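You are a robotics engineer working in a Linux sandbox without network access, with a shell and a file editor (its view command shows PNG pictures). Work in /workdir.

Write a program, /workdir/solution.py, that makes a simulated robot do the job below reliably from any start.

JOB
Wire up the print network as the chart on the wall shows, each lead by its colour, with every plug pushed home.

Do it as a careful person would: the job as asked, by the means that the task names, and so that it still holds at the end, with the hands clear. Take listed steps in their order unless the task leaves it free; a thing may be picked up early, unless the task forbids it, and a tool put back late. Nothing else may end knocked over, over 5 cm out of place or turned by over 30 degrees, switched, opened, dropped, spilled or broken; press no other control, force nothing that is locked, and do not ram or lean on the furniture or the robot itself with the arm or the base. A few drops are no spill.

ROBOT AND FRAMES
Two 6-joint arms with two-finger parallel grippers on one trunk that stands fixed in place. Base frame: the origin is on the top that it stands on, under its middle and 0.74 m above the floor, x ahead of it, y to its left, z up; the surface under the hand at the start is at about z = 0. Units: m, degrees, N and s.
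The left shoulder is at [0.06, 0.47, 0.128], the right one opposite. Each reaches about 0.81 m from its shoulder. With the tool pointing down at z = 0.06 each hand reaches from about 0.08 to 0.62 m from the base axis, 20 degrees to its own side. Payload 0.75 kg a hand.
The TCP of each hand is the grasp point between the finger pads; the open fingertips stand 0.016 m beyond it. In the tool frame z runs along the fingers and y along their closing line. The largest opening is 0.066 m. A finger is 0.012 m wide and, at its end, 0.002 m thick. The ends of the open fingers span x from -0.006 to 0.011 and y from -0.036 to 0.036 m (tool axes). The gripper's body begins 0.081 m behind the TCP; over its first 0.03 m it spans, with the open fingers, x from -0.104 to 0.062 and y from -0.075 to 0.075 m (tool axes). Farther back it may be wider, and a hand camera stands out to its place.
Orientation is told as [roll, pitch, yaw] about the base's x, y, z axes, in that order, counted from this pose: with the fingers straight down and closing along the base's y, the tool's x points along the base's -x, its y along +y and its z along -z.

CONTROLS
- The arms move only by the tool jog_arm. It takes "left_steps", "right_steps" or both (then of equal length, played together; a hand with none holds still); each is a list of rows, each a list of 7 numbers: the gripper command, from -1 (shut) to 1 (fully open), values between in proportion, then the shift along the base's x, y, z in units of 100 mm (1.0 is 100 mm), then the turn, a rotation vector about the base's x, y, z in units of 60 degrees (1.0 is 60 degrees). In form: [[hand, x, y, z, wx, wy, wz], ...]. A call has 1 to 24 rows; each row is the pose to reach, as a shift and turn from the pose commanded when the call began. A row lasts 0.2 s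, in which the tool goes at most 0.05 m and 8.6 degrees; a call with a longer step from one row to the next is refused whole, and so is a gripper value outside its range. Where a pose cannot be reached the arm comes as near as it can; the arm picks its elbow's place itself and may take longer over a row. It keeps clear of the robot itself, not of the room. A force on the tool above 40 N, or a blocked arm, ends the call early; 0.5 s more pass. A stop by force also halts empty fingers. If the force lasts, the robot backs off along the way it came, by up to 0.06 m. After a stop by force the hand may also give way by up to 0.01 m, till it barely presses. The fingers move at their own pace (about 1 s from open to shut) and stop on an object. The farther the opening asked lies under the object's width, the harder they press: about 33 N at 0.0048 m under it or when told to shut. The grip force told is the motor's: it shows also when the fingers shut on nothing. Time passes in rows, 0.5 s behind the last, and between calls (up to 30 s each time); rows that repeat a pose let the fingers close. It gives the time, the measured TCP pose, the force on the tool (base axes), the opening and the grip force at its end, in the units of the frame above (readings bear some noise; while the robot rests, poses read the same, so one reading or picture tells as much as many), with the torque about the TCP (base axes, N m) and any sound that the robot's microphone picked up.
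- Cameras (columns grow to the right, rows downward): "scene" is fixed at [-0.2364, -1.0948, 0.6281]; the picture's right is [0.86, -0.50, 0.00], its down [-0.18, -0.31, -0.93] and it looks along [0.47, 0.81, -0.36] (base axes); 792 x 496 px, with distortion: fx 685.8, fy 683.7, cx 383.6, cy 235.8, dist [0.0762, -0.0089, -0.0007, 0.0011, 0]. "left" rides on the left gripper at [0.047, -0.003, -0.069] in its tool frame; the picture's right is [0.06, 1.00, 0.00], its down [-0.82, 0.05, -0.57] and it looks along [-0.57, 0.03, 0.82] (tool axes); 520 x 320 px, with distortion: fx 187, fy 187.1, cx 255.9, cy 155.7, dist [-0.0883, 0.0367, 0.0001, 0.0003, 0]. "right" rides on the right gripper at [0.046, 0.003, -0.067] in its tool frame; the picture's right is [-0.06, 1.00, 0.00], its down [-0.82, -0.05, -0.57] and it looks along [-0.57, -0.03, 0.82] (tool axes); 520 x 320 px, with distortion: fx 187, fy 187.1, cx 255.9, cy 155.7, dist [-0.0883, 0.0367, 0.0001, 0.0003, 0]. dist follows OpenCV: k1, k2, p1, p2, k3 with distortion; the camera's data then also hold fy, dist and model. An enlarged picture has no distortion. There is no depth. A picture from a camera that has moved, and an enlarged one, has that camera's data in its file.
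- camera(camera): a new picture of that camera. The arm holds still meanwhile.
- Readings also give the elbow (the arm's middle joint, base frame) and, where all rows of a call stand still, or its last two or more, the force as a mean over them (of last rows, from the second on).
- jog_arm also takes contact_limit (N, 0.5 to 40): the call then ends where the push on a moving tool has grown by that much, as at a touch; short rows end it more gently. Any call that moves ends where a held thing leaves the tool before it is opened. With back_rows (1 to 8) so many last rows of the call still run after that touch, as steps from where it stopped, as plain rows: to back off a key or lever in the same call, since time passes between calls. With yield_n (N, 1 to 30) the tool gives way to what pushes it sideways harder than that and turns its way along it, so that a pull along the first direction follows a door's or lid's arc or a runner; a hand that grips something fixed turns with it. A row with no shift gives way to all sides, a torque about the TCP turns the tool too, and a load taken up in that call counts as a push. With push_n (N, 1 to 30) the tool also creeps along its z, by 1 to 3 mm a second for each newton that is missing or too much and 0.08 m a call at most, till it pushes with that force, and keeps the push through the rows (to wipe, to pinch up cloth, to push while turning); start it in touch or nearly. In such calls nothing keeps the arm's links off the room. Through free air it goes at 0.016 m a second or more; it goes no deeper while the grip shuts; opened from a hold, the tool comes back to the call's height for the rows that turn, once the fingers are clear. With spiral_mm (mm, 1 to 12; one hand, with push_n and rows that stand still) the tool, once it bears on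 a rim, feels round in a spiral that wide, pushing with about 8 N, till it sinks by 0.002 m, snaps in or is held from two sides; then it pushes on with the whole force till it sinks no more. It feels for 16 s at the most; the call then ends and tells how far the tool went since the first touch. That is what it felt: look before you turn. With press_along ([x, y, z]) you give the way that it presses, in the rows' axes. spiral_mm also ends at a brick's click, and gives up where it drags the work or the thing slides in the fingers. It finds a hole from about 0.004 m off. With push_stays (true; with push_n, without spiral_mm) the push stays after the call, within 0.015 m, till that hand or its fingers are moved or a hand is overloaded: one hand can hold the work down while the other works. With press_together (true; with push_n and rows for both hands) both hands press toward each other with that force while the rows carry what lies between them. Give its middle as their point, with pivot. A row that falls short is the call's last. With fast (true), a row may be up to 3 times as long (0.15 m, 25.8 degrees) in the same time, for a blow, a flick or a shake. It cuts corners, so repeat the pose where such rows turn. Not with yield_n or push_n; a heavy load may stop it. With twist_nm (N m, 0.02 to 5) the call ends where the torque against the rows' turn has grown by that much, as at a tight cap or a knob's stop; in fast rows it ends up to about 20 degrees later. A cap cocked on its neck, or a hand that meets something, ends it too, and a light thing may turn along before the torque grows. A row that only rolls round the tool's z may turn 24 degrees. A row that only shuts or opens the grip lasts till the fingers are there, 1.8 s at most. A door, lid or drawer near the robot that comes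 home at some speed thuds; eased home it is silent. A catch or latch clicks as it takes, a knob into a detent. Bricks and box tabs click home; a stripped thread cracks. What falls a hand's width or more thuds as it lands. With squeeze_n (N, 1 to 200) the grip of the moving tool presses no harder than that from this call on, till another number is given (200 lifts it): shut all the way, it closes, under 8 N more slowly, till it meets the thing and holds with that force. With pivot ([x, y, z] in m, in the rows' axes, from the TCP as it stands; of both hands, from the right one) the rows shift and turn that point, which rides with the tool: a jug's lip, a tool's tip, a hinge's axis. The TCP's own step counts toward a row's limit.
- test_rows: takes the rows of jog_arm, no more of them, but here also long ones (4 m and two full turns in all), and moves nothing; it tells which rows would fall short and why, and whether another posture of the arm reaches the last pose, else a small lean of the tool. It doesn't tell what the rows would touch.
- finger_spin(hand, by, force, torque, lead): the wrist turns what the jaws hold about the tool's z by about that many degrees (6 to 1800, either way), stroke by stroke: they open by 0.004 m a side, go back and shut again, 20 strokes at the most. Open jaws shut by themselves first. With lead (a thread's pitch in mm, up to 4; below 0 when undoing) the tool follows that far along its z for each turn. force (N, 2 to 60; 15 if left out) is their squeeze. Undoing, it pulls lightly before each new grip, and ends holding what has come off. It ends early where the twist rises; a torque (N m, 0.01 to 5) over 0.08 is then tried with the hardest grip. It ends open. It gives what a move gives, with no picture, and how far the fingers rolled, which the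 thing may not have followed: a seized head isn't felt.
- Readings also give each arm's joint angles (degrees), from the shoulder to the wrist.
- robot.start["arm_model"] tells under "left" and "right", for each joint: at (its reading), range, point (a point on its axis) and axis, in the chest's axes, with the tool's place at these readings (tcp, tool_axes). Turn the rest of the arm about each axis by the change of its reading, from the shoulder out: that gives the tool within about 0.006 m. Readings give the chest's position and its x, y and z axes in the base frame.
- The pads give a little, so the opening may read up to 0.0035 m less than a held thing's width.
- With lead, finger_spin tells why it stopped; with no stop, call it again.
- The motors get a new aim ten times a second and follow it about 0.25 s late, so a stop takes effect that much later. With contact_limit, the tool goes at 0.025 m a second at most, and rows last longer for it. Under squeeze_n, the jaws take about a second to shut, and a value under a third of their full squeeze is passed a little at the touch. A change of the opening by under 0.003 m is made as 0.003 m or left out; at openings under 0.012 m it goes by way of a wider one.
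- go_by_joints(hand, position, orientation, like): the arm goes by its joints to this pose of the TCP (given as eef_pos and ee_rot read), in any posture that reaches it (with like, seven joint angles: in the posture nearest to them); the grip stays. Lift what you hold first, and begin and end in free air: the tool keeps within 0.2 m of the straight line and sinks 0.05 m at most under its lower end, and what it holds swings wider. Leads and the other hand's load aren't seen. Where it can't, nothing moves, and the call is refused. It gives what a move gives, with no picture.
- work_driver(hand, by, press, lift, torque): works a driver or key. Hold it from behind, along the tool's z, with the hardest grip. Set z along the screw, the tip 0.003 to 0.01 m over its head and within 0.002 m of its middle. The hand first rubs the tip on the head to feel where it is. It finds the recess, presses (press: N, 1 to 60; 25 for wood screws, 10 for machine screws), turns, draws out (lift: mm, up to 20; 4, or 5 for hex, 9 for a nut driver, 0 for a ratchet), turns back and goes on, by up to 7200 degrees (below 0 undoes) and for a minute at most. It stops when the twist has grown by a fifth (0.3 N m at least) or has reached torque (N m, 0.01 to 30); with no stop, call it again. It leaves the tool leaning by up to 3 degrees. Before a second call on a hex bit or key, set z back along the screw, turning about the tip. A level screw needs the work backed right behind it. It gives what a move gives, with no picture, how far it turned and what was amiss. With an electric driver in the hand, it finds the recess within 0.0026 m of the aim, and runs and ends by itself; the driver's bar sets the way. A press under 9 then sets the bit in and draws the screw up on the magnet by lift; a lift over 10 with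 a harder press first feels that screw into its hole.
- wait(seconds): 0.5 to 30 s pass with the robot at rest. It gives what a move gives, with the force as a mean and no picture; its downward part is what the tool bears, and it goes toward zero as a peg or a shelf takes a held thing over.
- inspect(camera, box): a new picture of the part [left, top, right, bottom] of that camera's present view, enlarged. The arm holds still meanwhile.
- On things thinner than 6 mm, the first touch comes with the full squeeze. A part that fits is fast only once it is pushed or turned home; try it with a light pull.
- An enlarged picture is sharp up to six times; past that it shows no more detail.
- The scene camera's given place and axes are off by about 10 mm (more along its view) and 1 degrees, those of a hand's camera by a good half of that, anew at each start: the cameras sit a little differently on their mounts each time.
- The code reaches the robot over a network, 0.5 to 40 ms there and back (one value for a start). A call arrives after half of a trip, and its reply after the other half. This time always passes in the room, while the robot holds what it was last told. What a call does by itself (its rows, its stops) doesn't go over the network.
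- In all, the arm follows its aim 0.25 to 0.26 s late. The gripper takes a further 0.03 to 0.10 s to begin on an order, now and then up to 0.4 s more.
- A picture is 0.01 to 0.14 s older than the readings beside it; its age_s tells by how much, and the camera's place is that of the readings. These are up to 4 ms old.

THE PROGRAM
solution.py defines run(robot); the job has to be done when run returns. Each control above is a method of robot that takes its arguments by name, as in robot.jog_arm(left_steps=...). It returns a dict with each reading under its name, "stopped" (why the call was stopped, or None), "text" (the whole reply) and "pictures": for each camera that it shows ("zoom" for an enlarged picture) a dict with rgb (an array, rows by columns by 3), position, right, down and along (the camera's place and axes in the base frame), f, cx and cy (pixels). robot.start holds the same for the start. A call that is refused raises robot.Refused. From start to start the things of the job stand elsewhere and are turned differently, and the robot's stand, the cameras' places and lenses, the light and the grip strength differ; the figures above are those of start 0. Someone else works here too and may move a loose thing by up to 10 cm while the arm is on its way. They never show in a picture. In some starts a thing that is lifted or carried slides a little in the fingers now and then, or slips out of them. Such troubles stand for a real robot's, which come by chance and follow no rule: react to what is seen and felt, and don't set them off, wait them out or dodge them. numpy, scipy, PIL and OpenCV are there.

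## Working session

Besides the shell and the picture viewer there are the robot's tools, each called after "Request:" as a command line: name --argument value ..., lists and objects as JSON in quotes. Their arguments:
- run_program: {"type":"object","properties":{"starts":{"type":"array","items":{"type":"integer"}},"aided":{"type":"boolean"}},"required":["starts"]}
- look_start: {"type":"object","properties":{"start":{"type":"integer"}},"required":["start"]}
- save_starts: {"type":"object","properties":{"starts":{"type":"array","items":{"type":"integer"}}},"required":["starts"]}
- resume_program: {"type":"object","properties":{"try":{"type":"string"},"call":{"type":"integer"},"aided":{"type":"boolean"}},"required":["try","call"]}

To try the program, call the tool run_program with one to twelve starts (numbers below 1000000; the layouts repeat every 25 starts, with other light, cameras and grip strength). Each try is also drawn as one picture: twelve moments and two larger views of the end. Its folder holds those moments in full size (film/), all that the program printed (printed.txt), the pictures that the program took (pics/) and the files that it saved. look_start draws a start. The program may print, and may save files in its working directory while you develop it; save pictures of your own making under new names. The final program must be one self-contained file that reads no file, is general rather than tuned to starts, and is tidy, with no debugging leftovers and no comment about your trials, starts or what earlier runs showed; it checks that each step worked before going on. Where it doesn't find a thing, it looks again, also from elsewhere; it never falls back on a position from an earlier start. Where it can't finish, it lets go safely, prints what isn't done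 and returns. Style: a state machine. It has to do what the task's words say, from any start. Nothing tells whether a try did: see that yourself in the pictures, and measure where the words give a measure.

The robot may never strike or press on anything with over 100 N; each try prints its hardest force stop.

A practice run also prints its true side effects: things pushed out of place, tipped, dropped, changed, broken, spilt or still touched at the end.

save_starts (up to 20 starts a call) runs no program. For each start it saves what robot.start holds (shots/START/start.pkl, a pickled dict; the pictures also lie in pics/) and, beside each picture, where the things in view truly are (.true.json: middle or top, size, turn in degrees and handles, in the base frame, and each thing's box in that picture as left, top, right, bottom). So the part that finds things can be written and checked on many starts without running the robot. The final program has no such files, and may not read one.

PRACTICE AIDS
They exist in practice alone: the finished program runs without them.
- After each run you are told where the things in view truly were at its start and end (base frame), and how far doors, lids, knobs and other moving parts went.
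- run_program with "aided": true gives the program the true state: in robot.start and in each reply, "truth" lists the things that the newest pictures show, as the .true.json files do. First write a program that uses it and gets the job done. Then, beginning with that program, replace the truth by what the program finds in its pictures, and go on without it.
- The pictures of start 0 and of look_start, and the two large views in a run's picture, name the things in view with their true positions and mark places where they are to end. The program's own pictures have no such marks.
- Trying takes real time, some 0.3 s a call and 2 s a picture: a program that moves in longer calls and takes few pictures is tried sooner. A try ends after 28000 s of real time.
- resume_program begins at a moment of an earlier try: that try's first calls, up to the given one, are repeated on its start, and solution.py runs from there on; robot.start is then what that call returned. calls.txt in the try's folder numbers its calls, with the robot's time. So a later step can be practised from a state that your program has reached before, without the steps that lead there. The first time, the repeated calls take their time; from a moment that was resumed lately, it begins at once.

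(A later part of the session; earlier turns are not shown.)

```bash
cd /workdir && cat src/70_job.py | sed -n 421,800p
```

```text
        colours = colours[self.left][:half] + colours[self.right][-half:]
        if not is_wiring(colours):
            raise Setback(f"the chart reads as {colours}")
        self.wiring = dict(zip(SOCKETS, colours))
        return self.survey

    def survey(self):
        for spot in SURVEY[::-1]:
            self.look_at_table(*spot)
        return self.choose

    def search(self):
        """Looks for a missing plug from other places and sides, outward from its socket."""
        socket = min(self.missing(), key=lambda socket: self.searches[socket])
        yaws = np.roll((0, 25, -25, 40, -40), -self.searches[socket])
        self.searches.update(self.open_sockets(self.wiring[socket]))
        spots = sorted(grid([-0.07, -0.18, -0.28], [0, 0.13, -0.13, 0.26, -0.26]),
                       key=lambda spot: np.hypot(spot[0] + 0.1, spot[1]))
        for x, y in spots:
            if socket in self.missing() and -0.56 < socket.y + y < 0.45:
                self.look_at_table(x, socket.y + y, (0.25,), yaws)
        return self.choose

    def grasp_pose(self):
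        task = self.task
        least = (task.tilt - 33) * MM / 4       # keeps leaning fingers short of the plug's nose
        behind = max(least, GRIPS[self.setbacks[task.socket] % len(GRIPS)])
        return grasp_for(task.plug.pose, task.kind, task.tilt, behind)

    def landing(self, view):
        """Where and how wide open the fingers come down so as to keep cords out, and the clutter there."""
        task, goal = self.task, self.grasp_pose()
        others = [(shifted(goal, task.backward * distance), OPENING) for distance in (0.012, 0.024)]
        others += [(grasp_for(point, task.kind, task.tilt, 8 * MM), NARROW)
                   for point, shown in view.follow_cord(task.colour, task.plug.pose, 4) if shown > 0.4]
        for tilt in (task.tilt, 42):
            ahead = grasp_for(task.plug.pose, task.kind, tilt, -task.shape.tip[0] - 0.01)
            tips = apply(ahead, hand_points(0)[:4])
            if view.shows(tips).all() and tips[:, 0].max() < -0.012 and crowding(ahead, self.seated) < 0.5:
                others.append((ahead, SHUT))
        others = [(pose, opening) for pose, opening in others if task.arm.reaches(pose, backed(pose, HOVER / 2))]
        options = [(pose, opening, view.clutter(task.colour, pose, opening, 16 * MM))
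                   for pose, opening in [(goal, OPENING), *others]]
        return min(options, key=lambda option: option[2] + 6 * np.linalg.norm(between(goal, option[0])[:3]))

    def approach(self):
        """Brings the open hand over the plug and makes sure, from close by, how it lies."""
        task, arm = self.task, self.use(self.task.arm)
        self.checked.clear()
        hover = backed(self.grasp_pose(), HOVER)
        arm.opening = OPENING
        arm.travel(arm.first_reachable(shifted(hover, [0, 0, 0.04]), hover))
        for _ in range(3):
            arm.move(backed(self.grasp_pose(), HOVER), rest=1)
            was = task.plug.pose
            view = self.look(was[:3, 3], NEAR, sockets={task.socket} & {*self.proud})
            if task.socket in self.proud:
                seen = [plug for plug in [self.find_in_socket(view, task.socket)] if plug.score > 0.3]
            else:
                seen = self.note_plugs(view, task.colour)
            task.plug = min(seen, key=lambda plug: np.linalg.norm(plug.pose[:3, 3] - was[:3, 3]), default=task.plug)
            change = between(was, task.plug.pose)
            change = max(np.linalg.norm(change[:2]) / (10 * MM), abs(change[5]) / (12 * DEG))
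            if not seen or change > 3:
                break
            if change < 1 and task.socket in self.proud:
                task.landing = self.grasp_pose(), OPENING
                return self.grasp
            if change < 1:
                *task.landing, clutter = self.landing(view)
                return self.take_cord if clutter > 0.45 and self.setbacks[task.socket] < 2 else self.grasp
        self.proud.pop(task.socket, None)
        raise Setback("the plug is not where it was")

    def descend(self, pose):
        """Moves the open fingers to a pose by the table. Returns how near they are: below 1 is well."""
        arm = self.task.arm
        arm.move(pose, stride=0.014, rest=1)
        error = between(arm.tool, pose)[:3]
        if np.linalg.norm(error / [11 * MM, 11 * MM, 6.5 * MM]) > 1:
            raise Setback("something is in the hand's way")
        return np.linalg.norm(error / [3.5 * MM, 3.5 * MM, 1.8 * MM])

    def shut_at(self, pose):
        for _ in range(3):
            error = self.descend(pose)
            if error < 1:
                break
        if error > 3:
            raise Setback("the fingers don't get down to the table")
        self.task.arm.grip(0)

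    def grasp(self):
        """Comes down where no cord is, and slides to the plug, so that other cords stay outside."""
        task, arm, goal = self.task, self.task.arm, self.grasp_pose()
        landing, arm.opening = task.landing
        if np.allclose(landing, goal):
            self.descend(backed(goal, 18 * MM))
        else:
            arm.move(arm.first_reachable(*(backed(landing, HOVER * share) for share in (1, 0.75, 0.5))), rest=2)
            self.descend(backed(landing, 18 * MM))
            self.descend(shifted(landing, [0, 0, GLIDE]))
            arm.grip(OPENING)
            self.descend(shifted(goal, [0, 0, GLIDE]))
        self.shut_at(goal)
        if task.socket in self.proud and not task.gripped:
            self.proud[task.socket] = Plug(leaning(task.socket), 0)
        task.check_grip()
        held = inverse(arm.tool) @ task.plug.pose
        axis = unit(held[:3, 0] * [1, 0, 1])
        task.held = frame(np.column_stack([axis, [0, 1, 0], np.cross(axis, [0, 1, 0])]), held[:3, 3] * [1, 0, 1])
        self.loose[task.colour] = [plug for plug in self.loose[task.colour] if plug is not task.plug]
        return self.push if self.proud.pop(task.socket, None) else self.lift

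    def lift(self):
        """Draws the plug back from under cords and plugged-in plugs before it goes up."""
        task, arm = self.task, self.task.arm
        start = arm.tool
        side = self.look_at_held().caught_side(task.colour, task.kind, start @ task.held)
        if side and self.setbacks[task.socket] < 5:
            away = np.cross([0, 0, side], task.backward) * 0.022
            arm.move(shifted(start, [0, 0, 2 * MM]), shifted(start, away + [0, 0, MM]), stride=0.012)
            task.plug, task.held = Plug(shifted(task.plug.pose, away), 0), None
            raise Setback("a cord is caught between the fingers")
        back = task.backward * np.clip(start[0, 3] + 0.09, 0 if side else 0.035, 0.07)
        high = arm.first_reachable(*(shifted(start, back * share + [0, 0, 0.055]) for share in (1, 0.6, 0.3)),
                                   backed(start, HOVER))
        low = shifted(high, [0, 0, start[2, 3] + 0.01 - high[2, 3]])
        arm.move(shifted(start, [0, 0, 0.006]), low, high, stride=0.015)
        task.check_grip()
        return self.untwist if task.on_its_side else self.examine if task.direct else self.put_down

    def pulls(self, view, point, bearable):
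        """The short pulls on the cord at a point that hardly touch other leads, each with a cost."""
        task = self.task
        hand = grasp_for(point, task.kind, 20, 8 * MM)
        for bend, length in grid([0, 30, -30, 60, -60], [0.03, 0.045, 0.06]):
            pull = turn([0, 0, heading(point) + bend * DEG]) @ [-length, 0, 0]
            path = [shifted(hand, pull * share) for share in np.linspace(0, 1, 6)[1:]]
            swept = max(view.intrusion(task.colour, pose, SHUT, cord_height(pose)) for pose in path)
            if swept < bearable:
                end = trailed(task.plug.pose, point[:3, 3], pull)
                pick = grasp_for(end, task.kind, 30)
                hindered = view.intrusion(task.colour, pick, OPENING + 8 * MM, cord_height(pick)) \
                    + crowding(pick, self.seated) + ramp(abs(heading(end)), 40 * DEG, 100 * DEG) \
                    + ramp(end[0, 3], -0.18, -0.24)
                yield swept + 0.6 * hindered + abs(bend) / 400 + 2 * abs(length - 0.045), pull

    def plan_drag(self, view):
        """The arm, its hold on the cord and the pull that best draw the plug into the open."""
        task, options = self.task, []
        bearable = 0.25 + 0.1 * self.refusals[task.socket]
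        for index, (point, shown) in enumerate(view.follow_cord(task.colour, task.plug.pose, 23)):
            pulls = self.pulls(view, point, bearable + 0.25) if shown > 0.4 else ()
            pulls = sorted(pulls, key=lambda pull: pull[0])[:3]
            for tilt in (30, 15, 45, 0) if pulls else ():
                hold = shifted(grasp_for(point, task.kind, tilt, 8 * MM), [0, 0, -1.2 * MM])
                clutter = view.clutter(task.colour, hold, NARROW, cord_height(hold))
                cost = 2 * clutter + crowding(shifted(hold, [0.015, 0, 0]), self.seated) - shown \
                    + 60 * point[2, 3] + 0.04 * index + abs(tilt - 25) / 150
                options += [(cost + more + 0.2 * (arm is not task.arm), arm, hold, pull)
                            for (more, pull), arm in product(pulls, (self.left, self.right)) if clutter < bearable]
        for _, arm, hold, pull in sorted(options, key=lambda option: option[0]):
            if arm.reaches(hold, backed(hold, HOVER), shifted(hold, pull)):
                return arm, hold, pull
        self.refusals[task.socket] += 1
        raise Setback("no place to take the cord")

    def take_cord(self):
        """Looks from the side that shows the cord apart from its other end, then takes it."""
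        task = self.task
        self.checked.clear()
        self.proud.pop(task.socket, None)
        ends = [other.y for other in self.seated if self.wiring[other] == task.colour]
        target = apply(task.plug.pose, [-0.065, 0, 0])
        aside = np.array([0, sum(np.copysign(0.05, target[1] - y) for y in ends), 0])
        if not any(self.face(target + shift, 0.21, 16, (0, 10, -10, 20)) for shift in (aside, 0)):
            raise Unreachable("no view of the cord")
        view = self.look(target, WIDE)
        seen = [plug for plug in self.note_plugs(view, task.colour) if separation(plug.pose, task.plug.pose) < 8 * MM]
        task.plug = seen[0] if seen and task.plug.pose[2, 0] < 0.3 else task.plug
        task.arm, hold, task.pull = self.plan_drag(view)
        arm = self.use(task.arm)
        arm.travel(arm.first_reachable(backed(hold, 2 * HOVER), backed(hold, HOVER)), NARROW)
        self.descend(backed(hold, 18 * MM))
        self.shut_at(hold)
        if not 1.2 * MM < arm.gap < 4 * MM:
            raise Setback("the fingers don't hold the cord alone")
        return self.drag

    def drag(self):
        """Draws the plug along the table to where it can be taken."""
        task, arm = self.task, self.task.arm
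        self.loose[task.colour] = [plug for plug in self.loose[task.colour] if plug is not task.plug]
        start = shifted(arm.tool, [0, 0, 3 * MM])
        arm.move(start, shifted(start, task.pull), stride=0.012, rest=1)
        task.plug = Plug(shifted(task.plug.pose, task.pull), 0)
        self.setbacks[task.socket] += 1
        return self.release

    def examine(self):
        """Measures how the plug sits in the fingers, before its socket and against the bare table."""
        task, arm = self.task, self.task.arm
        before = task.tool_at(-0.08, (0, 0.018))
        dipped = [moved(before, np.array([0, 0, 0, 0, dip * DEG, 0])) for dip in (22, 29, 36, 14, 7)]
        arm.travel(arm.first_reachable(*dipped, task.tool_at(-0.05, (0, 0.018))))
        task.check_grip()
        held, score, _ = self.find_held((0, -4, 4, -8, 8, -13, 13, -19, 19, -26, 26), 9)
        if score < 0.4:
            raise Setback("the plug does not show between the fingers")
        task.held = held
        if not task.is_well_held() or arm.ease_at(task.tool_at(task.shape.nose_length), OPENING) < 0:
            raise Setback("the plug has slid too far in the fingers")
        return self.align

    def align(self):
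        """Brings the tip to the socket along the camera's line of sight, where a picture errs least."""
        task, arm = self.task, self.task.arm
        sight = (task.tool_at(0) @ inverse(arm.calibration.tool_in_camera))[:3, 3] - task.socket.pose[:3, 3]
        reach = unit(task.socket.pose[:2, 3] - arm.shoulder[:2])
        skid = 2 * MM * reach[0] * reach[1]         # an arm that pushes at a slant slides toward its own line

        def aside(depth):
            return sight[1:] / sight[0] * depth + [-skid, AIMS[task.entries]]

        arm.travel(task.tool_at(-0.04, aside(-0.04)))
        arm.move(task.tool_at(-14 * MM, aside(-14 * MM)), stride=0.009, rest=1)
        task.check_grip()
        _, score, before = self.find_held((0, -4, 4, -8, 8, -13, 13), 6)
        if score > max(0.65, before + 0.2) and not task.entries:        # it seems to have slid on the way
            task.entries += 1
            arm.move(task.tool_at(-0.04, aside(-0.04)))
            return self.examine
        for _ in range(8):
            depth = task.tip[0]
            if depth > -1.5 * MM or (depth > -3.5 * MM and np.linalg.norm(task.tip[1:] - aside(-MM)) < 0.8 * MM):
                break
            depth = min(0.55 * depth, -2 * MM)
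            arm.edge_forward(task.tool_at(depth, aside(depth)), task.tip_in_tool)
        return self.enter

    def enter(self):
        task, arm = self.task, self.task.arm
        arm.heard.discard("snap")
        sank = arm.feel_for_hole(4 if task.entries else 3)
        task.check_grip()
        entered = (sank or task.tip[0] > min(3 * MM, MM + task.off_axis)) and task.off_axis < 6 * MM
        return self.push if entered or task.snapped else self.withdraw

    def push(self):
        """Pushes harder and harder, rocking the plug so that it can't jam, until it snaps home."""
        task, arm = self.task, self.task.arm
        start = task.tip
        for count, push in enumerate(PUSHES[:6] if task.latched else PUSHES):
            slid = np.abs(task.tip - start) > np.array([11, 4.5, 4.5]) * MM
            askew = count > 3 and task.off_axis > 2 * MM
            if task.snapped or slid.any() or askew or not task.gripped or task.press(*push):
                break
        if task.snapped and task.gripped:
            task.press(*PUSHES[0])      # leaves it square in its socket
        arm.relax()
        if not (task.snapped or task.latched):
            return self.withdraw
        self.seated.add(task.socket)
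        return self.release

    def withdraw(self):
        """Pulls the plug out for another try. One that sticks is let go, to be gripped anew."""
        task, arm = self.task, self.task.arm
        free, task.latched = max(3 * MM, task.tip[0] - 4 * MM), False
        for force in (-9, -16, -24):
            task.press(force)
            if task.tip[0] < free:
                break
        else:
            arm.relax()
            self.proud[task.socket] = Plug(home(task.socket), 0)
            self.setbacks[task.socket] += 1
            return self.release
        arm.move(task.tool_at(-0.04, (0, 0.01)), stride=0.012)
        task.check_grip()
        task.entries += 1
        if task.entries < len(AIMS):
            return self.examine
        self.setbacks[task.socket] += 1
        return self.put_down

    def put_down(self):
        task, arm = self.task, self.task.arm
        spot = self.handy_spot(task, arm.tool[:3, 3])
        goal = task.grounded(spot @ inverse(task.held))
        if not arm.reaches(goal, backed(goal, HOVER)):
            goal = task.grounded(grasp_for(spot, task.kind, task.tilt))
        arm.travel(backed(goal, HOVER))
        arm.move(goal, stride=0.012, rest=1)
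        task.plug = Plug(spot, 0)
        self.setbacks[task.socket] += not task.direct
        return self.release

    def untwist(self):
        """Lets go of a plug that its cord has rolled over, wide to one side of its lead's other end."""
        task, arm = self.task, self.task.arm
        others = [socket.y for socket in self.seated if self.wiring[socket] == task.colour]
        others += [plug.pose[1, 3] for plug in self.loose[task.colour]] + [task.socket.y]
        side = np.sign(task.plug.pose[1, 3] - others[0]) * -(-1) ** self.rolls[task.socket]
        self.rolls[task.socket] += 1
        self.setbacks[task.socket] += 1
        spot = self.handy_spot(task, [0, others[0] + side * 0.15], 0.15)
        goal = shifted(task.grounded(grasp_for(spot, task.kind, task.tilt)), [0, 0, 0.012])
        arm.travel(shifted(goal, [0, 0, 0.04]))
        arm.move(goal, stride=0.012, rest=1)
        task.plug = Plug(spot, 0)
        return self.release

    def release(self):
        """Lets go and backs away, then looks how the plugs lie that this may have moved."""
        task, arm = self.task, self.task.arm
        poses = [task.socket.pose, *(plug.pose for plug in self.loose[task.colour])]
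        if task.socket not in self.seated:
            poses = [arm.tool, task.plug.pose]
        x, y = np.mean([pose[:2, 3] for pose in poses], axis=0)
        arm.grip(OPENING)
        clear = arm.first_reachable(backed(arm.tool, 0.035), shifted(arm.tool, [0, 0, 0.03]), arm.tool)
        high = arm.first_reachable(shifted(clear, [-0.02, 0, 0.04]), shifted(clear, [0, 0, 0.03]), clear)
        arm.move(clear, high, stride=0.015)
        self.task = None
        if self.open_sockets(task.colour):
            self.look_at_table(min(x, -0.11), y)
        return self.choose

    def sight(self, sockets, distance, tilts):
        """Looks down on the plugs in these sockets and returns them. Those that are home count as checked."""
        target = np.array([-0.02, (sockets[0].y + sockets[-1].y) / 2, SOCKET_HEIGHT * MM])
        if not self.face(target, distance, 22, tilts):
            return []
        view = self.look(target, NEAR, sockets=sockets)
        plugs = [self.find_in_socket(view, socket) for socket in sockets]
        for socket, plug in zip(sockets, plugs):
            gap = -apply(plug.pose, [BODY / 2, 0, 0])[0]
            if plug.score > 0.3 and gap < (1.9 + 0.4 * min(self.failed_checks[socket], 2)) * MM:
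                self.checked.add(socket)
        return plugs

    def check(self):
        """Looks whether the plugs of a few neighbouring sockets are home, and at a doubtful one by itself."""
        waiting = sorted(self.seated - self.checked, key=lambda socket: -socket.y)
        sockets = [socket for socket in waiting if waiting[0].y - socket.y < 0.14]
        self.sight(sockets, 0.2, (5, 15, -5, 25))
        for socket in sockets:
            plugs = []
            for distance, tilts in ((0.17, (20, 30, 10)), (0.2, (5, 15, -5, 25))):
                plugs += [] if socket in self.checked else self.sight([socket], distance, tilts)
            if socket not in self.checked:
                self.seated.remove(socket)
                self.setbacks[socket] += 1
                self.failed_checks[socket] += 1
                plug = max(plugs, key=lambda plug: plug.score, default=None)
                if plug and plug.score > 0.3:
                    self.proud[socket] = plug
        return self.choose

    def finish(self):
        for socket in SOCKETS:
            if socket not in self.checked:
                print(f"Not done: no {self.wiring.get(socket, 'known')} plug is home in {socket.name}.")
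        for arm in (self.left, self.right):
            if arm.opening < OPENING:
                arm.grip(OPENING)
            self.park(arm)


def run(robot):
    job = Job(robot)
    job.run(job.choose)
```

```bash
cd /workdir && ls runs/063_start85 runs/063_start85/film | head -40; cat lg.sh; cat build.py; python3 sm.py 063 | grep -E "^#(229|285|131)" | cut -c1-900
```

```text
runs/063_start85:
calls.txt
ck
film
film.png
log.txt
moves.pkl
pics
pics.pkl
printed.txt
solution.py

runs/063_start85/film:
00_0s.png
01_26s.png
02_66s.png
03_92s.png
04_150s.png
05_193s.png
06_275s.png
07_341s.png
08_482s.png
09_625s.png
10_819s.png
11_863s.png
#!/bin/bash
# lg.sh run from to : the log between two calls
awk -v a=$2 -v b=$3 '/^  [a-z_]+ #/{n=substr($2,2)+0} n>=a&&n<=b' runs/$1/log.txt | grep -v '^  loose' | sed -E 's/ +/ /g; s/stopped in row [0-9]+ \((left|right) hand\)://; s/pic ([0-9]+) marks ([0-9]+).*/pic \1 m\2/' | cut -c1-${4:-170}
import glob,sys
def core(): return ''.join(open(f).read() for f in sorted(glob.glob('/workdir/src/*.py')))
if __name__=='__main__':
    s=core(); open('/workdir/core.py','w').write(s)
    if len(sys.argv)>1:
        open('/workdir/solution.py','w').write(s if sys.argv[1]=='final' else s+'\n\n'+''.join(open(a).read() for a in sys.argv[1:]))
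#131 grey PRINT SERVER USB right 30 (-45,-161,6;15) 0.52 h(4.2,-14.1,-1.1|0.89) at(-0.7,-0.,3.1) E:none(-0.2,2.1,0.9) WITHDRAW#153 h(4.5,-14.5,-1.1|0.96) at(-2.3,-0.4,1.4) E:none(0.1,3.7,-2.4) WITHDRAW#165 h(4.6,-14.6,-1.2|0.93) at(-2.6,-0.8,2.7) E:none(1.1,2.1,-0.2) WITHDRAW#180 h(4.2,-14.7,4.7|0.89) at(-2.5,-0.5,-0.4) E:none(4.7,-0.1,-1.2) push4->(9.1,-1.,-1.2)
#229 green GATEWAY LAN 2 right 30 (-50,-29,7;11) 0.99 h(5.9,-14.2,-3.3|0.98) at(-2.5,-0.6,1.) E:none(9.7,0.7,-0.9) << right hand out of reach, approached as far as the arm can: row 2 (row 2: the arm is stret>> push5->(14.8,-0.2,-0.9)
#285 green GATEWAY LAN 2 right 30 (-57,-38,7;10) 0.99 h(2.4,-12.,-0.3|1.00) at(-2.5,-1.4,1.5) E:none(8.7,0.6,0.4) << the right went: [0.0065, 0.0004, 0.0003] stopped in row 2 (right hand): the force on the >> push2->(12.9,0.5,0.5)
```

View /workdir/runs/063_start85/film.png

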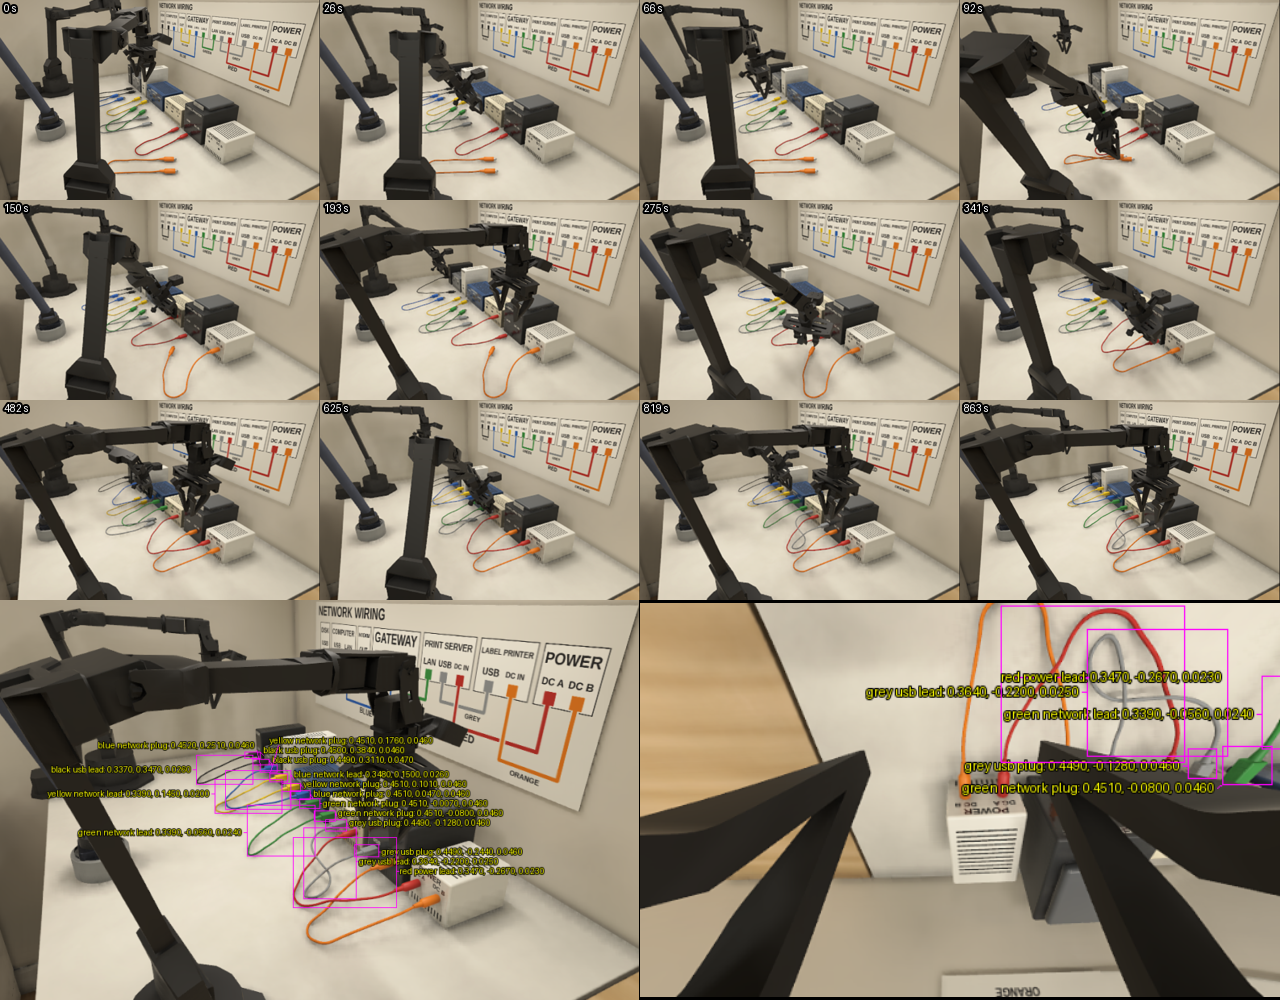

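```bash
cd /workdir && cat src/20_font.py | cut -c1-160 | head -50; cat src/30_row.py
```

```text
# The lettering on the devices: advance and outlines of each letter, for a height of 100.
GLYPHS = {
    " ": (40, ""),
    "1": (81, "36,100 12,85 10,73 15,70 31,81 35,80 35,18 34,16 11,16 10,3 12,1 77,1 79,3 78,16 "
              "57,16 55,18 55,98 52,100"),
    "2": (81, "18,98 8,84 6,76 8,74 25,72 32,84 44,86 52,80 53,70 48,62 12,28 5,15 5,1 75,1 74,18 "
              "26,18 68,55 73,70 71,87 63,97 50,102 32,102"),
    "A": (105, "38,100 1,0 23,0 31,24 69,24 78,0 98,0 98,2 63,100 | 50,83 64,43 63,41 36,41"),
    "B": (105, "6,100 7,0 64,0 76,3 88,9 95,21 95,36 88,46 74,53 85,60 89,70 88,83 83,92 73,97 "
               "59,100 | 28,42 29,44 64,43 73,36 74,27 69,20 62,17 27,17 | 28,81 29,83 59,83 67,78 "
               "68,70 64,63 57,60 27,60"),
    "C": (105, "37,100 20,91 9,76 5,57 7,29 16,13 33,1 53,-3 73,0 88,8 98,21 99,27 82,33 77,24 "
               "67,16 52,14 40,18 32,25 27,38 27,64 35,78 48,85 66,84 76,78 81,70 97,73 98,78 "
               "89,91 77,98 61,102"),
    "D": (105, "10,100 10,0 60,0 82,9 94,25 99,44 98,64 91,82 79,92 62,99 | 32,83 51,83 63,80 "
               "72,73 77,62 78,40 72,27 62,19 53,17 31,16 31,81"),
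    "E": (97, "8,100 8,0 89,1 89,17 30,17 29,19 29,42 30,43 81,43 82,44 82,58 80,59 29,59 29,82 "
              "30,83 86,84 87,100"),
    "G": (113, "37,99 18,90 6,73 2,45 9,19 23,4 43,-2 68,-2 90,6 101,15 101,51 100,52 58,52 57,35 "
               "82,36 82,23 72,17 49,14 37,20 29,29 25,41 25,58 29,70 38,80 50,84 63,83 73,78 "
               "80,69 100,75 92,88 79,97 60,101"),
    "I": (40, "8,100 9,0 29,0 30,2 30,100"),
    "K": (105, "97,99 94,100 77,100 33,55 33,99 12,100 12,0 33,1 33,37 45,45 79,1 104,0 58,58"),
    "L": (89, "7,100 7,0 81,0 82,14 80,17 28,17 28,98 26,99"),
    "M": (121, "9,99 9,-1 28,0 27,78 51,2 54,0 66,0 68,1 92,78 91,1 106,-1 110,1 110,99 82,100 "
               "60,28 37,99"),
    "N": (105, "8,100 8,0 25,0 27,2 26,73 28,73 69,0 93,0 93,100 76,100 74,98 75,27 74,26 33,98 "
               "31,100"),
    "O": (113, "40,101 20,92 9,77 4,55 8,28 19,11 37,1 61,-1 78,3 94,14 102,29 106,45 104,71 95,86 "
               "82,97 65,102 | 51,85 63,85 73,80 81,72 85,59 84,41 80,29 72,20 61,15 48,16 39,20 "
               "31,29 26,43 26,61 30,73 39,81"),
    "P": (97, "76,95 63,99 8,99 8,0 29,0 29,33 31,35 63,35 75,39 85,48 90,60 90,75 86,86 | 29,81 "
              "31,83 57,83 64,80 70,71 69,59 58,51 29,51"),
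    "R": (105, "7,100 7,1 28,0 28,38 53,38 76,1 98,1 98,3 73,41 87,50 94,60 95,77 90,88 79,96 "
               "66,100 | 28,84 56,84 67,82 73,75 73,64 68,57 61,54 30,54 28,56"),
    "S": (97, "23,98 12,90 8,81 8,68 12,57 23,48 62,39 68,33 70,25 63,17 43,15 31,18 22,28 5,26 "
              "3,22 7,14 17,4 35,-1 58,-1 77,4 86,13 89,23 89,35 85,46 73,55 33,64 27,74 31,81 "
              "40,84 57,84 68,74 87,76 83,88 74,97 61,101 38,101"),
    "T": (89, "84,100 -2,100 -1,83 30,83 31,82 31,0 51,0 52,2 52,82 54,83 84,83"),
    "U": (105, "7,100 7,31 9,21 16,9 27,2 43,-2 64,-1 79,6 88,15 93,29 93,100 73,100 72,30 63,17 "
               "48,15 35,19 28,30 28,100"),
    "V": (97, "-2,101 35,1 56,1 93,101 71,101 46,22 45,21 20,100"),
    "W": (137, "-2,100 24,0 49,0 66,77 84,0 109,0 135,100 114,100 113,98 96,22 78,100 54,100 37,24 "
               "36,27 19,100"),
    "Y": (97, "-1,102 36,41 35,1 57,1 57,42 92,102 69,102 46,58 22,102"),
}
KERNING = {"AT": -11, "WA": -8, "AY": -14, " A": -6, "L ": -3, "RV": -3}


# ---------------------------------------------------------------------------------------------
# The row of devices. Its frame: x into the fronts, y to the left, z up from the table.
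# ---------------------------------------------------------------------------------------------

@dataclass(frozen=True)
class Device:
    name: str
    middle: float       # mm to the right of the gateway's middle
    width: float
    height: float
    ink: int            # 1 for light lettering, -1 for dark
    vents_show: bool
    title_size: float
    sockets: tuple      # label, kind, mm to the right of the device's middle
    lid: float = 0

    @property
    def top(self):
        return self.height + self.lid


DEVICES = (
    Device("DISK", -337, 46, 120, 1, False, 9.45, (("USB", "usb", 0),)),
    Device("COMPUTER", -234, 120, 84, 1, True, 9.45, (("USB", "usb", -30), ("LAN", "lan", 30))),
    Device("MODEM", -129, 50, 150, -1, True, 0, (("OUT", "lan", 0),)),
    Device("GATEWAY", 0, 168, 84, 1, True, 9.45,
           (("WAN", "lan", -54), ("LAN 1", "lan", 0), ("LAN 2", "lan", 54))),
    Device("PRINT SERVER", 173, 138, 84, -1, True, 9.45,
           (("LAN", "lan", -46), ("USB", "usb", 0), ("DC IN", "dc", 46))),
    Device("LABEL PRINTER", 317, 110, 125, 1, False, 8.07,
           (("USB", "usb", -26), ("DC IN", "dc", 26)), lid=18),
    Device("POWER", 437, 90, 84, -1, True, 9.45, (("DC A", "dc", -23), ("DC B", "dc", 23))),
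)
SOCKET_HEIGHT = 45
SOCKET_MOUTH = {"usb": (13.2, 5.65), "lan": (13.0, 9.05), "dc": (6.55, 6.55)}
SOCKET_RIM = 0.72


@dataclass(frozen=True)
class Socket:
    name: str
    kind: str
    y: float

    @property
    def pose(self):
        return frame(origin=(0, self.y, SOCKET_HEIGHT * MM))


SOCKETS = tuple(Socket(f"{device.name} {label}", kind, -(device.middle + offset) * MM)
                for device in DEVICES for label, kind, offset in device.sockets)


def rectangle(x, y, width, height):
    return np.array([[-1, -1], [1, -1], [1, 1], [-1, 1]]) * [width / 2, height / 2] + [x, y]


def circle(x, y, diameter, corners=16):
    angles = np.arange(corners) * 2 * np.pi / corners
    return np.c_[np.cos(angles), np.sin(angles)] * diameter / 2 + [x, y]


def lettering(text, middle, baseline, size):
    """The text's letters, each a list of outlines: the outer one first, then its holes."""
    letters, pen = [], 0
    for index, letter in enumerate(text):
        advance, outlines = GLYPHS[letter]
        if outlines:
            letters.append([np.array([corner.split(",") for corner in outline.split()], float)
                            + [pen, 0] for outline in outlines.split("|")])
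        pen += advance + KERNING.get(text[index:index + 2], 0)
    return [[(outline - [pen / 2, 0]) * size / 100 + [middle, baseline] for outline in letter]
            for letter in letters]


def front_marks():
    """All that is printed on the fronts, as (outlines, 1 if light or -1 if dark)."""
    for device in DEVICES:
        if device.title_size:
            baseline = device.height - 5 - device.title_size - 0.4 * (device.height > 100)
            for letter in lettering(device.name, device.middle, baseline, device.title_size):
                yield letter, device.ink
        for label, kind, offset in device.sockets:
            x = device.middle + offset
            for letter in lettering(label, x, SOCKET_HEIGHT + 12.4, 7.63):
                yield letter, device.ink
            mouth, rim = (circle(x, SOCKET_HEIGHT, size[0]) if kind == "dc"
                          else rectangle(x, SOCKET_HEIGHT, *size)
                          for size in np.add(SOCKET_MOUTH[kind], [[0], [2 * SOCKET_RIM]]))
            yield ([rim, mouth], 1) if device.ink > 0 else ([(rim + 3 * mouth) / 4], -1)
        if device.vents_show:
            for x in np.arange(8, device.width - 8, 7) - device.width / 2:
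                yield [rectangle(device.middle + x + 1.27, 13.2, 2.55, 12.1)], -1


class Fronts:
    """Finds the row of devices in a picture by what is printed on their fronts."""

    LEFT, TOP, WIDTH, HEIGHT = -520, 180, 1160, 230     # extent of the drawing, mm

    def __init__(self):
        points, brighter = [], []
        drawing = np.zeros((self.HEIGHT * 4, self.WIDTH * 4), np.float32)
        for outlines, tone in front_marks():
            pixels = [((outline - [self.LEFT, self.TOP]) * [4, -4] + 1.5) * 16 for outline in outlines]
            cv2.fillPoly(drawing, [np.int32(p) for p in pixels], tone, shift=4)
            for index, outline in enumerate(outlines):
                sense = np.sign(cv2.contourArea(outline.astype(np.float32), oriented=True))
                for a, b in zip(outline, np.roll(outline, -1, axis=0)):
                    count = int(np.linalg.norm(b - a) / 0.9)
                    inward = unit(np.array([a[1] - b[1], b[0] - a[0]])) * sense * (-1 if index else 1)
                    points += [a + (b - a) * (k + 1) / (count + 1) for k in range(count)]
                    brighter += [inward * tone] * count
        in_row = np.array([[0, -1, 0], [0, 0, 1]])
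        self.points, self.brighter = np.array(points) @ in_row * MM, np.array(brighter) @ in_row
        drawing = cv2.resize(drawing, (self.WIDTH, self.HEIGHT), interpolation=cv2.INTER_AREA)
        self.drawing = blurred(drawing, 1.0) - blurred(drawing, 3.0)

    def search(self, picture, camera, depths, yaws, rolls, reach):
        """Poses of the camera in the row's frame, near the guess, under which the fronts match best."""
        flat_size, results = (260, 140), []
        smooth = blurred(picture.grey, 0.4 * picture.f * MM / abs(camera[0, 3]))
        for depth in depths:
            for yaw in yaws:
                for roll in rolls:
                    guess = moved(camera, np.array([depth, 0, 0, roll, 0, yaw]))
                    left = int(np.clip(-guess[1, 3] / MM - 130, self.LEFT + 130, 250))
                    flat, seen = picture.on_plane(smooth, inverse(guess), [0, -left * MM, 135 * MM],
                                                  [0, -MM, 0], [0, 0, -MM], flat_size)
                    detail = blurred(flat, 0.9) - blurred(flat, 3.0)
                    detail *= cv2.erode(np.uint8(seen), np.ones((5, 5)))
                    detail /= np.sqrt(blurred(detail ** 2, 5.0) + 9)
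                    x, y = left - self.LEFT, self.TOP - 135
                    part = self.drawing[y - reach[1]:y + flat_size[1] + reach[1],
                                        x - reach[0]:x + flat_size[0] + reach[0]]
                    score = cv2.matchTemplate(part, detail, cv2.TM_CCORR)
                    _, best, _, (column, row) = cv2.minMaxLoc(score)
                    shift = np.array([0, reach[0] - column, reach[1] - row]) * MM
                    results.append((best / (np.linalg.norm(detail) + 1), shifted(guess, shift)))
        return [pose for _, pose in sorted(results, key=lambda result: -result[0])]

    def fit(self, picture, camera, prior, covariance, hidden=None, reaches=(1.6, 1.0, 0.6, 0.4, 0.4)):
        """Refines the camera's pose in the row's frame. Returns it, the information that the picture
        gives about it, and the points of the fronts that matched."""
        smooth = blurred(picture.grey, 0.8)
        slopes = np.dstack([cv2.Sobel(smooth, cv2.CV_32F, *axis, scale=1 / 8) for axis in ((1, 0), (0, 1))])
        information, matched = np.zeros((6, 6)), np.zeros((0, 3))
        for reach in reaches:
            to_camera = inverse(camera)
            points = apply(to_camera, self.points)
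            pixels = picture.project(points)
            shown = picture.contains(pixels) & (points[:, 2] > 0.02)
            if reach > 1.5:     # the vents all look alike, so they join in only near the end
                shown &= self.points[:, 2] > 0.03
            if hidden is not None and shown.any():
                shown[shown] = sample(hidden, pixels[shown][None])[0] < 0.5
            if shown.sum() < 12:
                return camera, np.zeros((6, 6)), np.zeros((0, 3))
            points, pixels = points[shown], pixels[shown]
            along = np.cross([1, 0, 0], self.brighter[shown]) @ to_camera[:3, :3].T
            tangents = unit(picture.project(points + along * MM) - pixels)
            across = picture.project(points + self.brighter[shown] @ to_camera[:3, :3].T * MM) - pixels
            normals = tangents[:, ::-1] * [1, -1]
            normals *= np.sign(np.sum(normals * across, axis=1))[:, None]
            per_mm = picture.f * MM / np.median(points[:, 2])
            steps = np.arange(-int(reach * per_mm) - 2, int(reach * per_mm) + 3)
            slope = sample(slopes, pixels[:, None] + steps[:, None] * normals[:, None])
            response = np.einsum("nsk,nk->ns", slope, normals) \
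                - 0.7 * np.abs(np.einsum("nsk,nk->ns", slope, tangents))
            offsets, strength = best_offsets(response, reach * per_mm + 1)
            noise = max(0.6, 0.2 * per_mm)
            weights = np.clip(strength / 3 - 0.5, 0, 1) / (1.5 * noise) ** 2
            # The fit moves the fronts about the camera; the camera moves the opposite way.
            axes = camera[:3, :3]
            nudge, information, fit = edge_step(
                picture, np.eye(4), points, normals, offsets, weights,
                inverse(inverse(camera) @ prior), in_axes(covariance, axes.T),
                max(reach * per_mm, 1.6 * noise))
            camera, information = camera @ inverse(nudge), in_axes(information, axes)
            matched = self.points[shown][(fit > 0.4) & (strength > 3)]
        return camera, information, matched

    def locate(self, picture, prior, covariance, hidden):
        """Like fit, from as wide a search as the prior's spread calls for."""
        sigma = np.sqrt(np.diag(covariance))
        if sigma[:3].max() < 1.5 * MM:
            return self.fit(picture, prior, prior, covariance, hidden)
        if sigma[:3].max() < 0.02:
            starts = self.search(picture, prior, np.arange(-2, 3) * sigma[0], [0], [0], (20, 20))[:2]
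        else:
            starts = self.search(picture, prior, np.arange(-0.12, 0.12, 0.01), np.array([-3, 0, 3]) * DEG,
                                 np.array([-4, 0, 4]) * DEG, (120, 25))[:4]
        best = (prior, np.zeros((6, 6)), np.zeros((0, 3)))
        for _ in range(3):
            fits = [self.fit(picture, start, prior, covariance, hidden, (3, 2.5, 2, 1.6, 1, 0.6, 0.4, 0.4))
                    for start in starts]
            fitted = max(fits, key=lambda fit: len(fit[2]))
            if len(fitted[2]) <= 1.03 * len(best[2]):
                break
            best, pivot = fitted, frame(origin=fitted[2].mean(axis=0))
            starts = [pivot @ frame(turn(np.multiply(angle, DEG))) @ inverse(pivot) @ best[0]
                      for angle in ([0, 0, 2.5], [0, 0, -2.5], [0, 2.5, 0], [0, -2.5, 0])]
        return best


FRONTS = Fronts()
```

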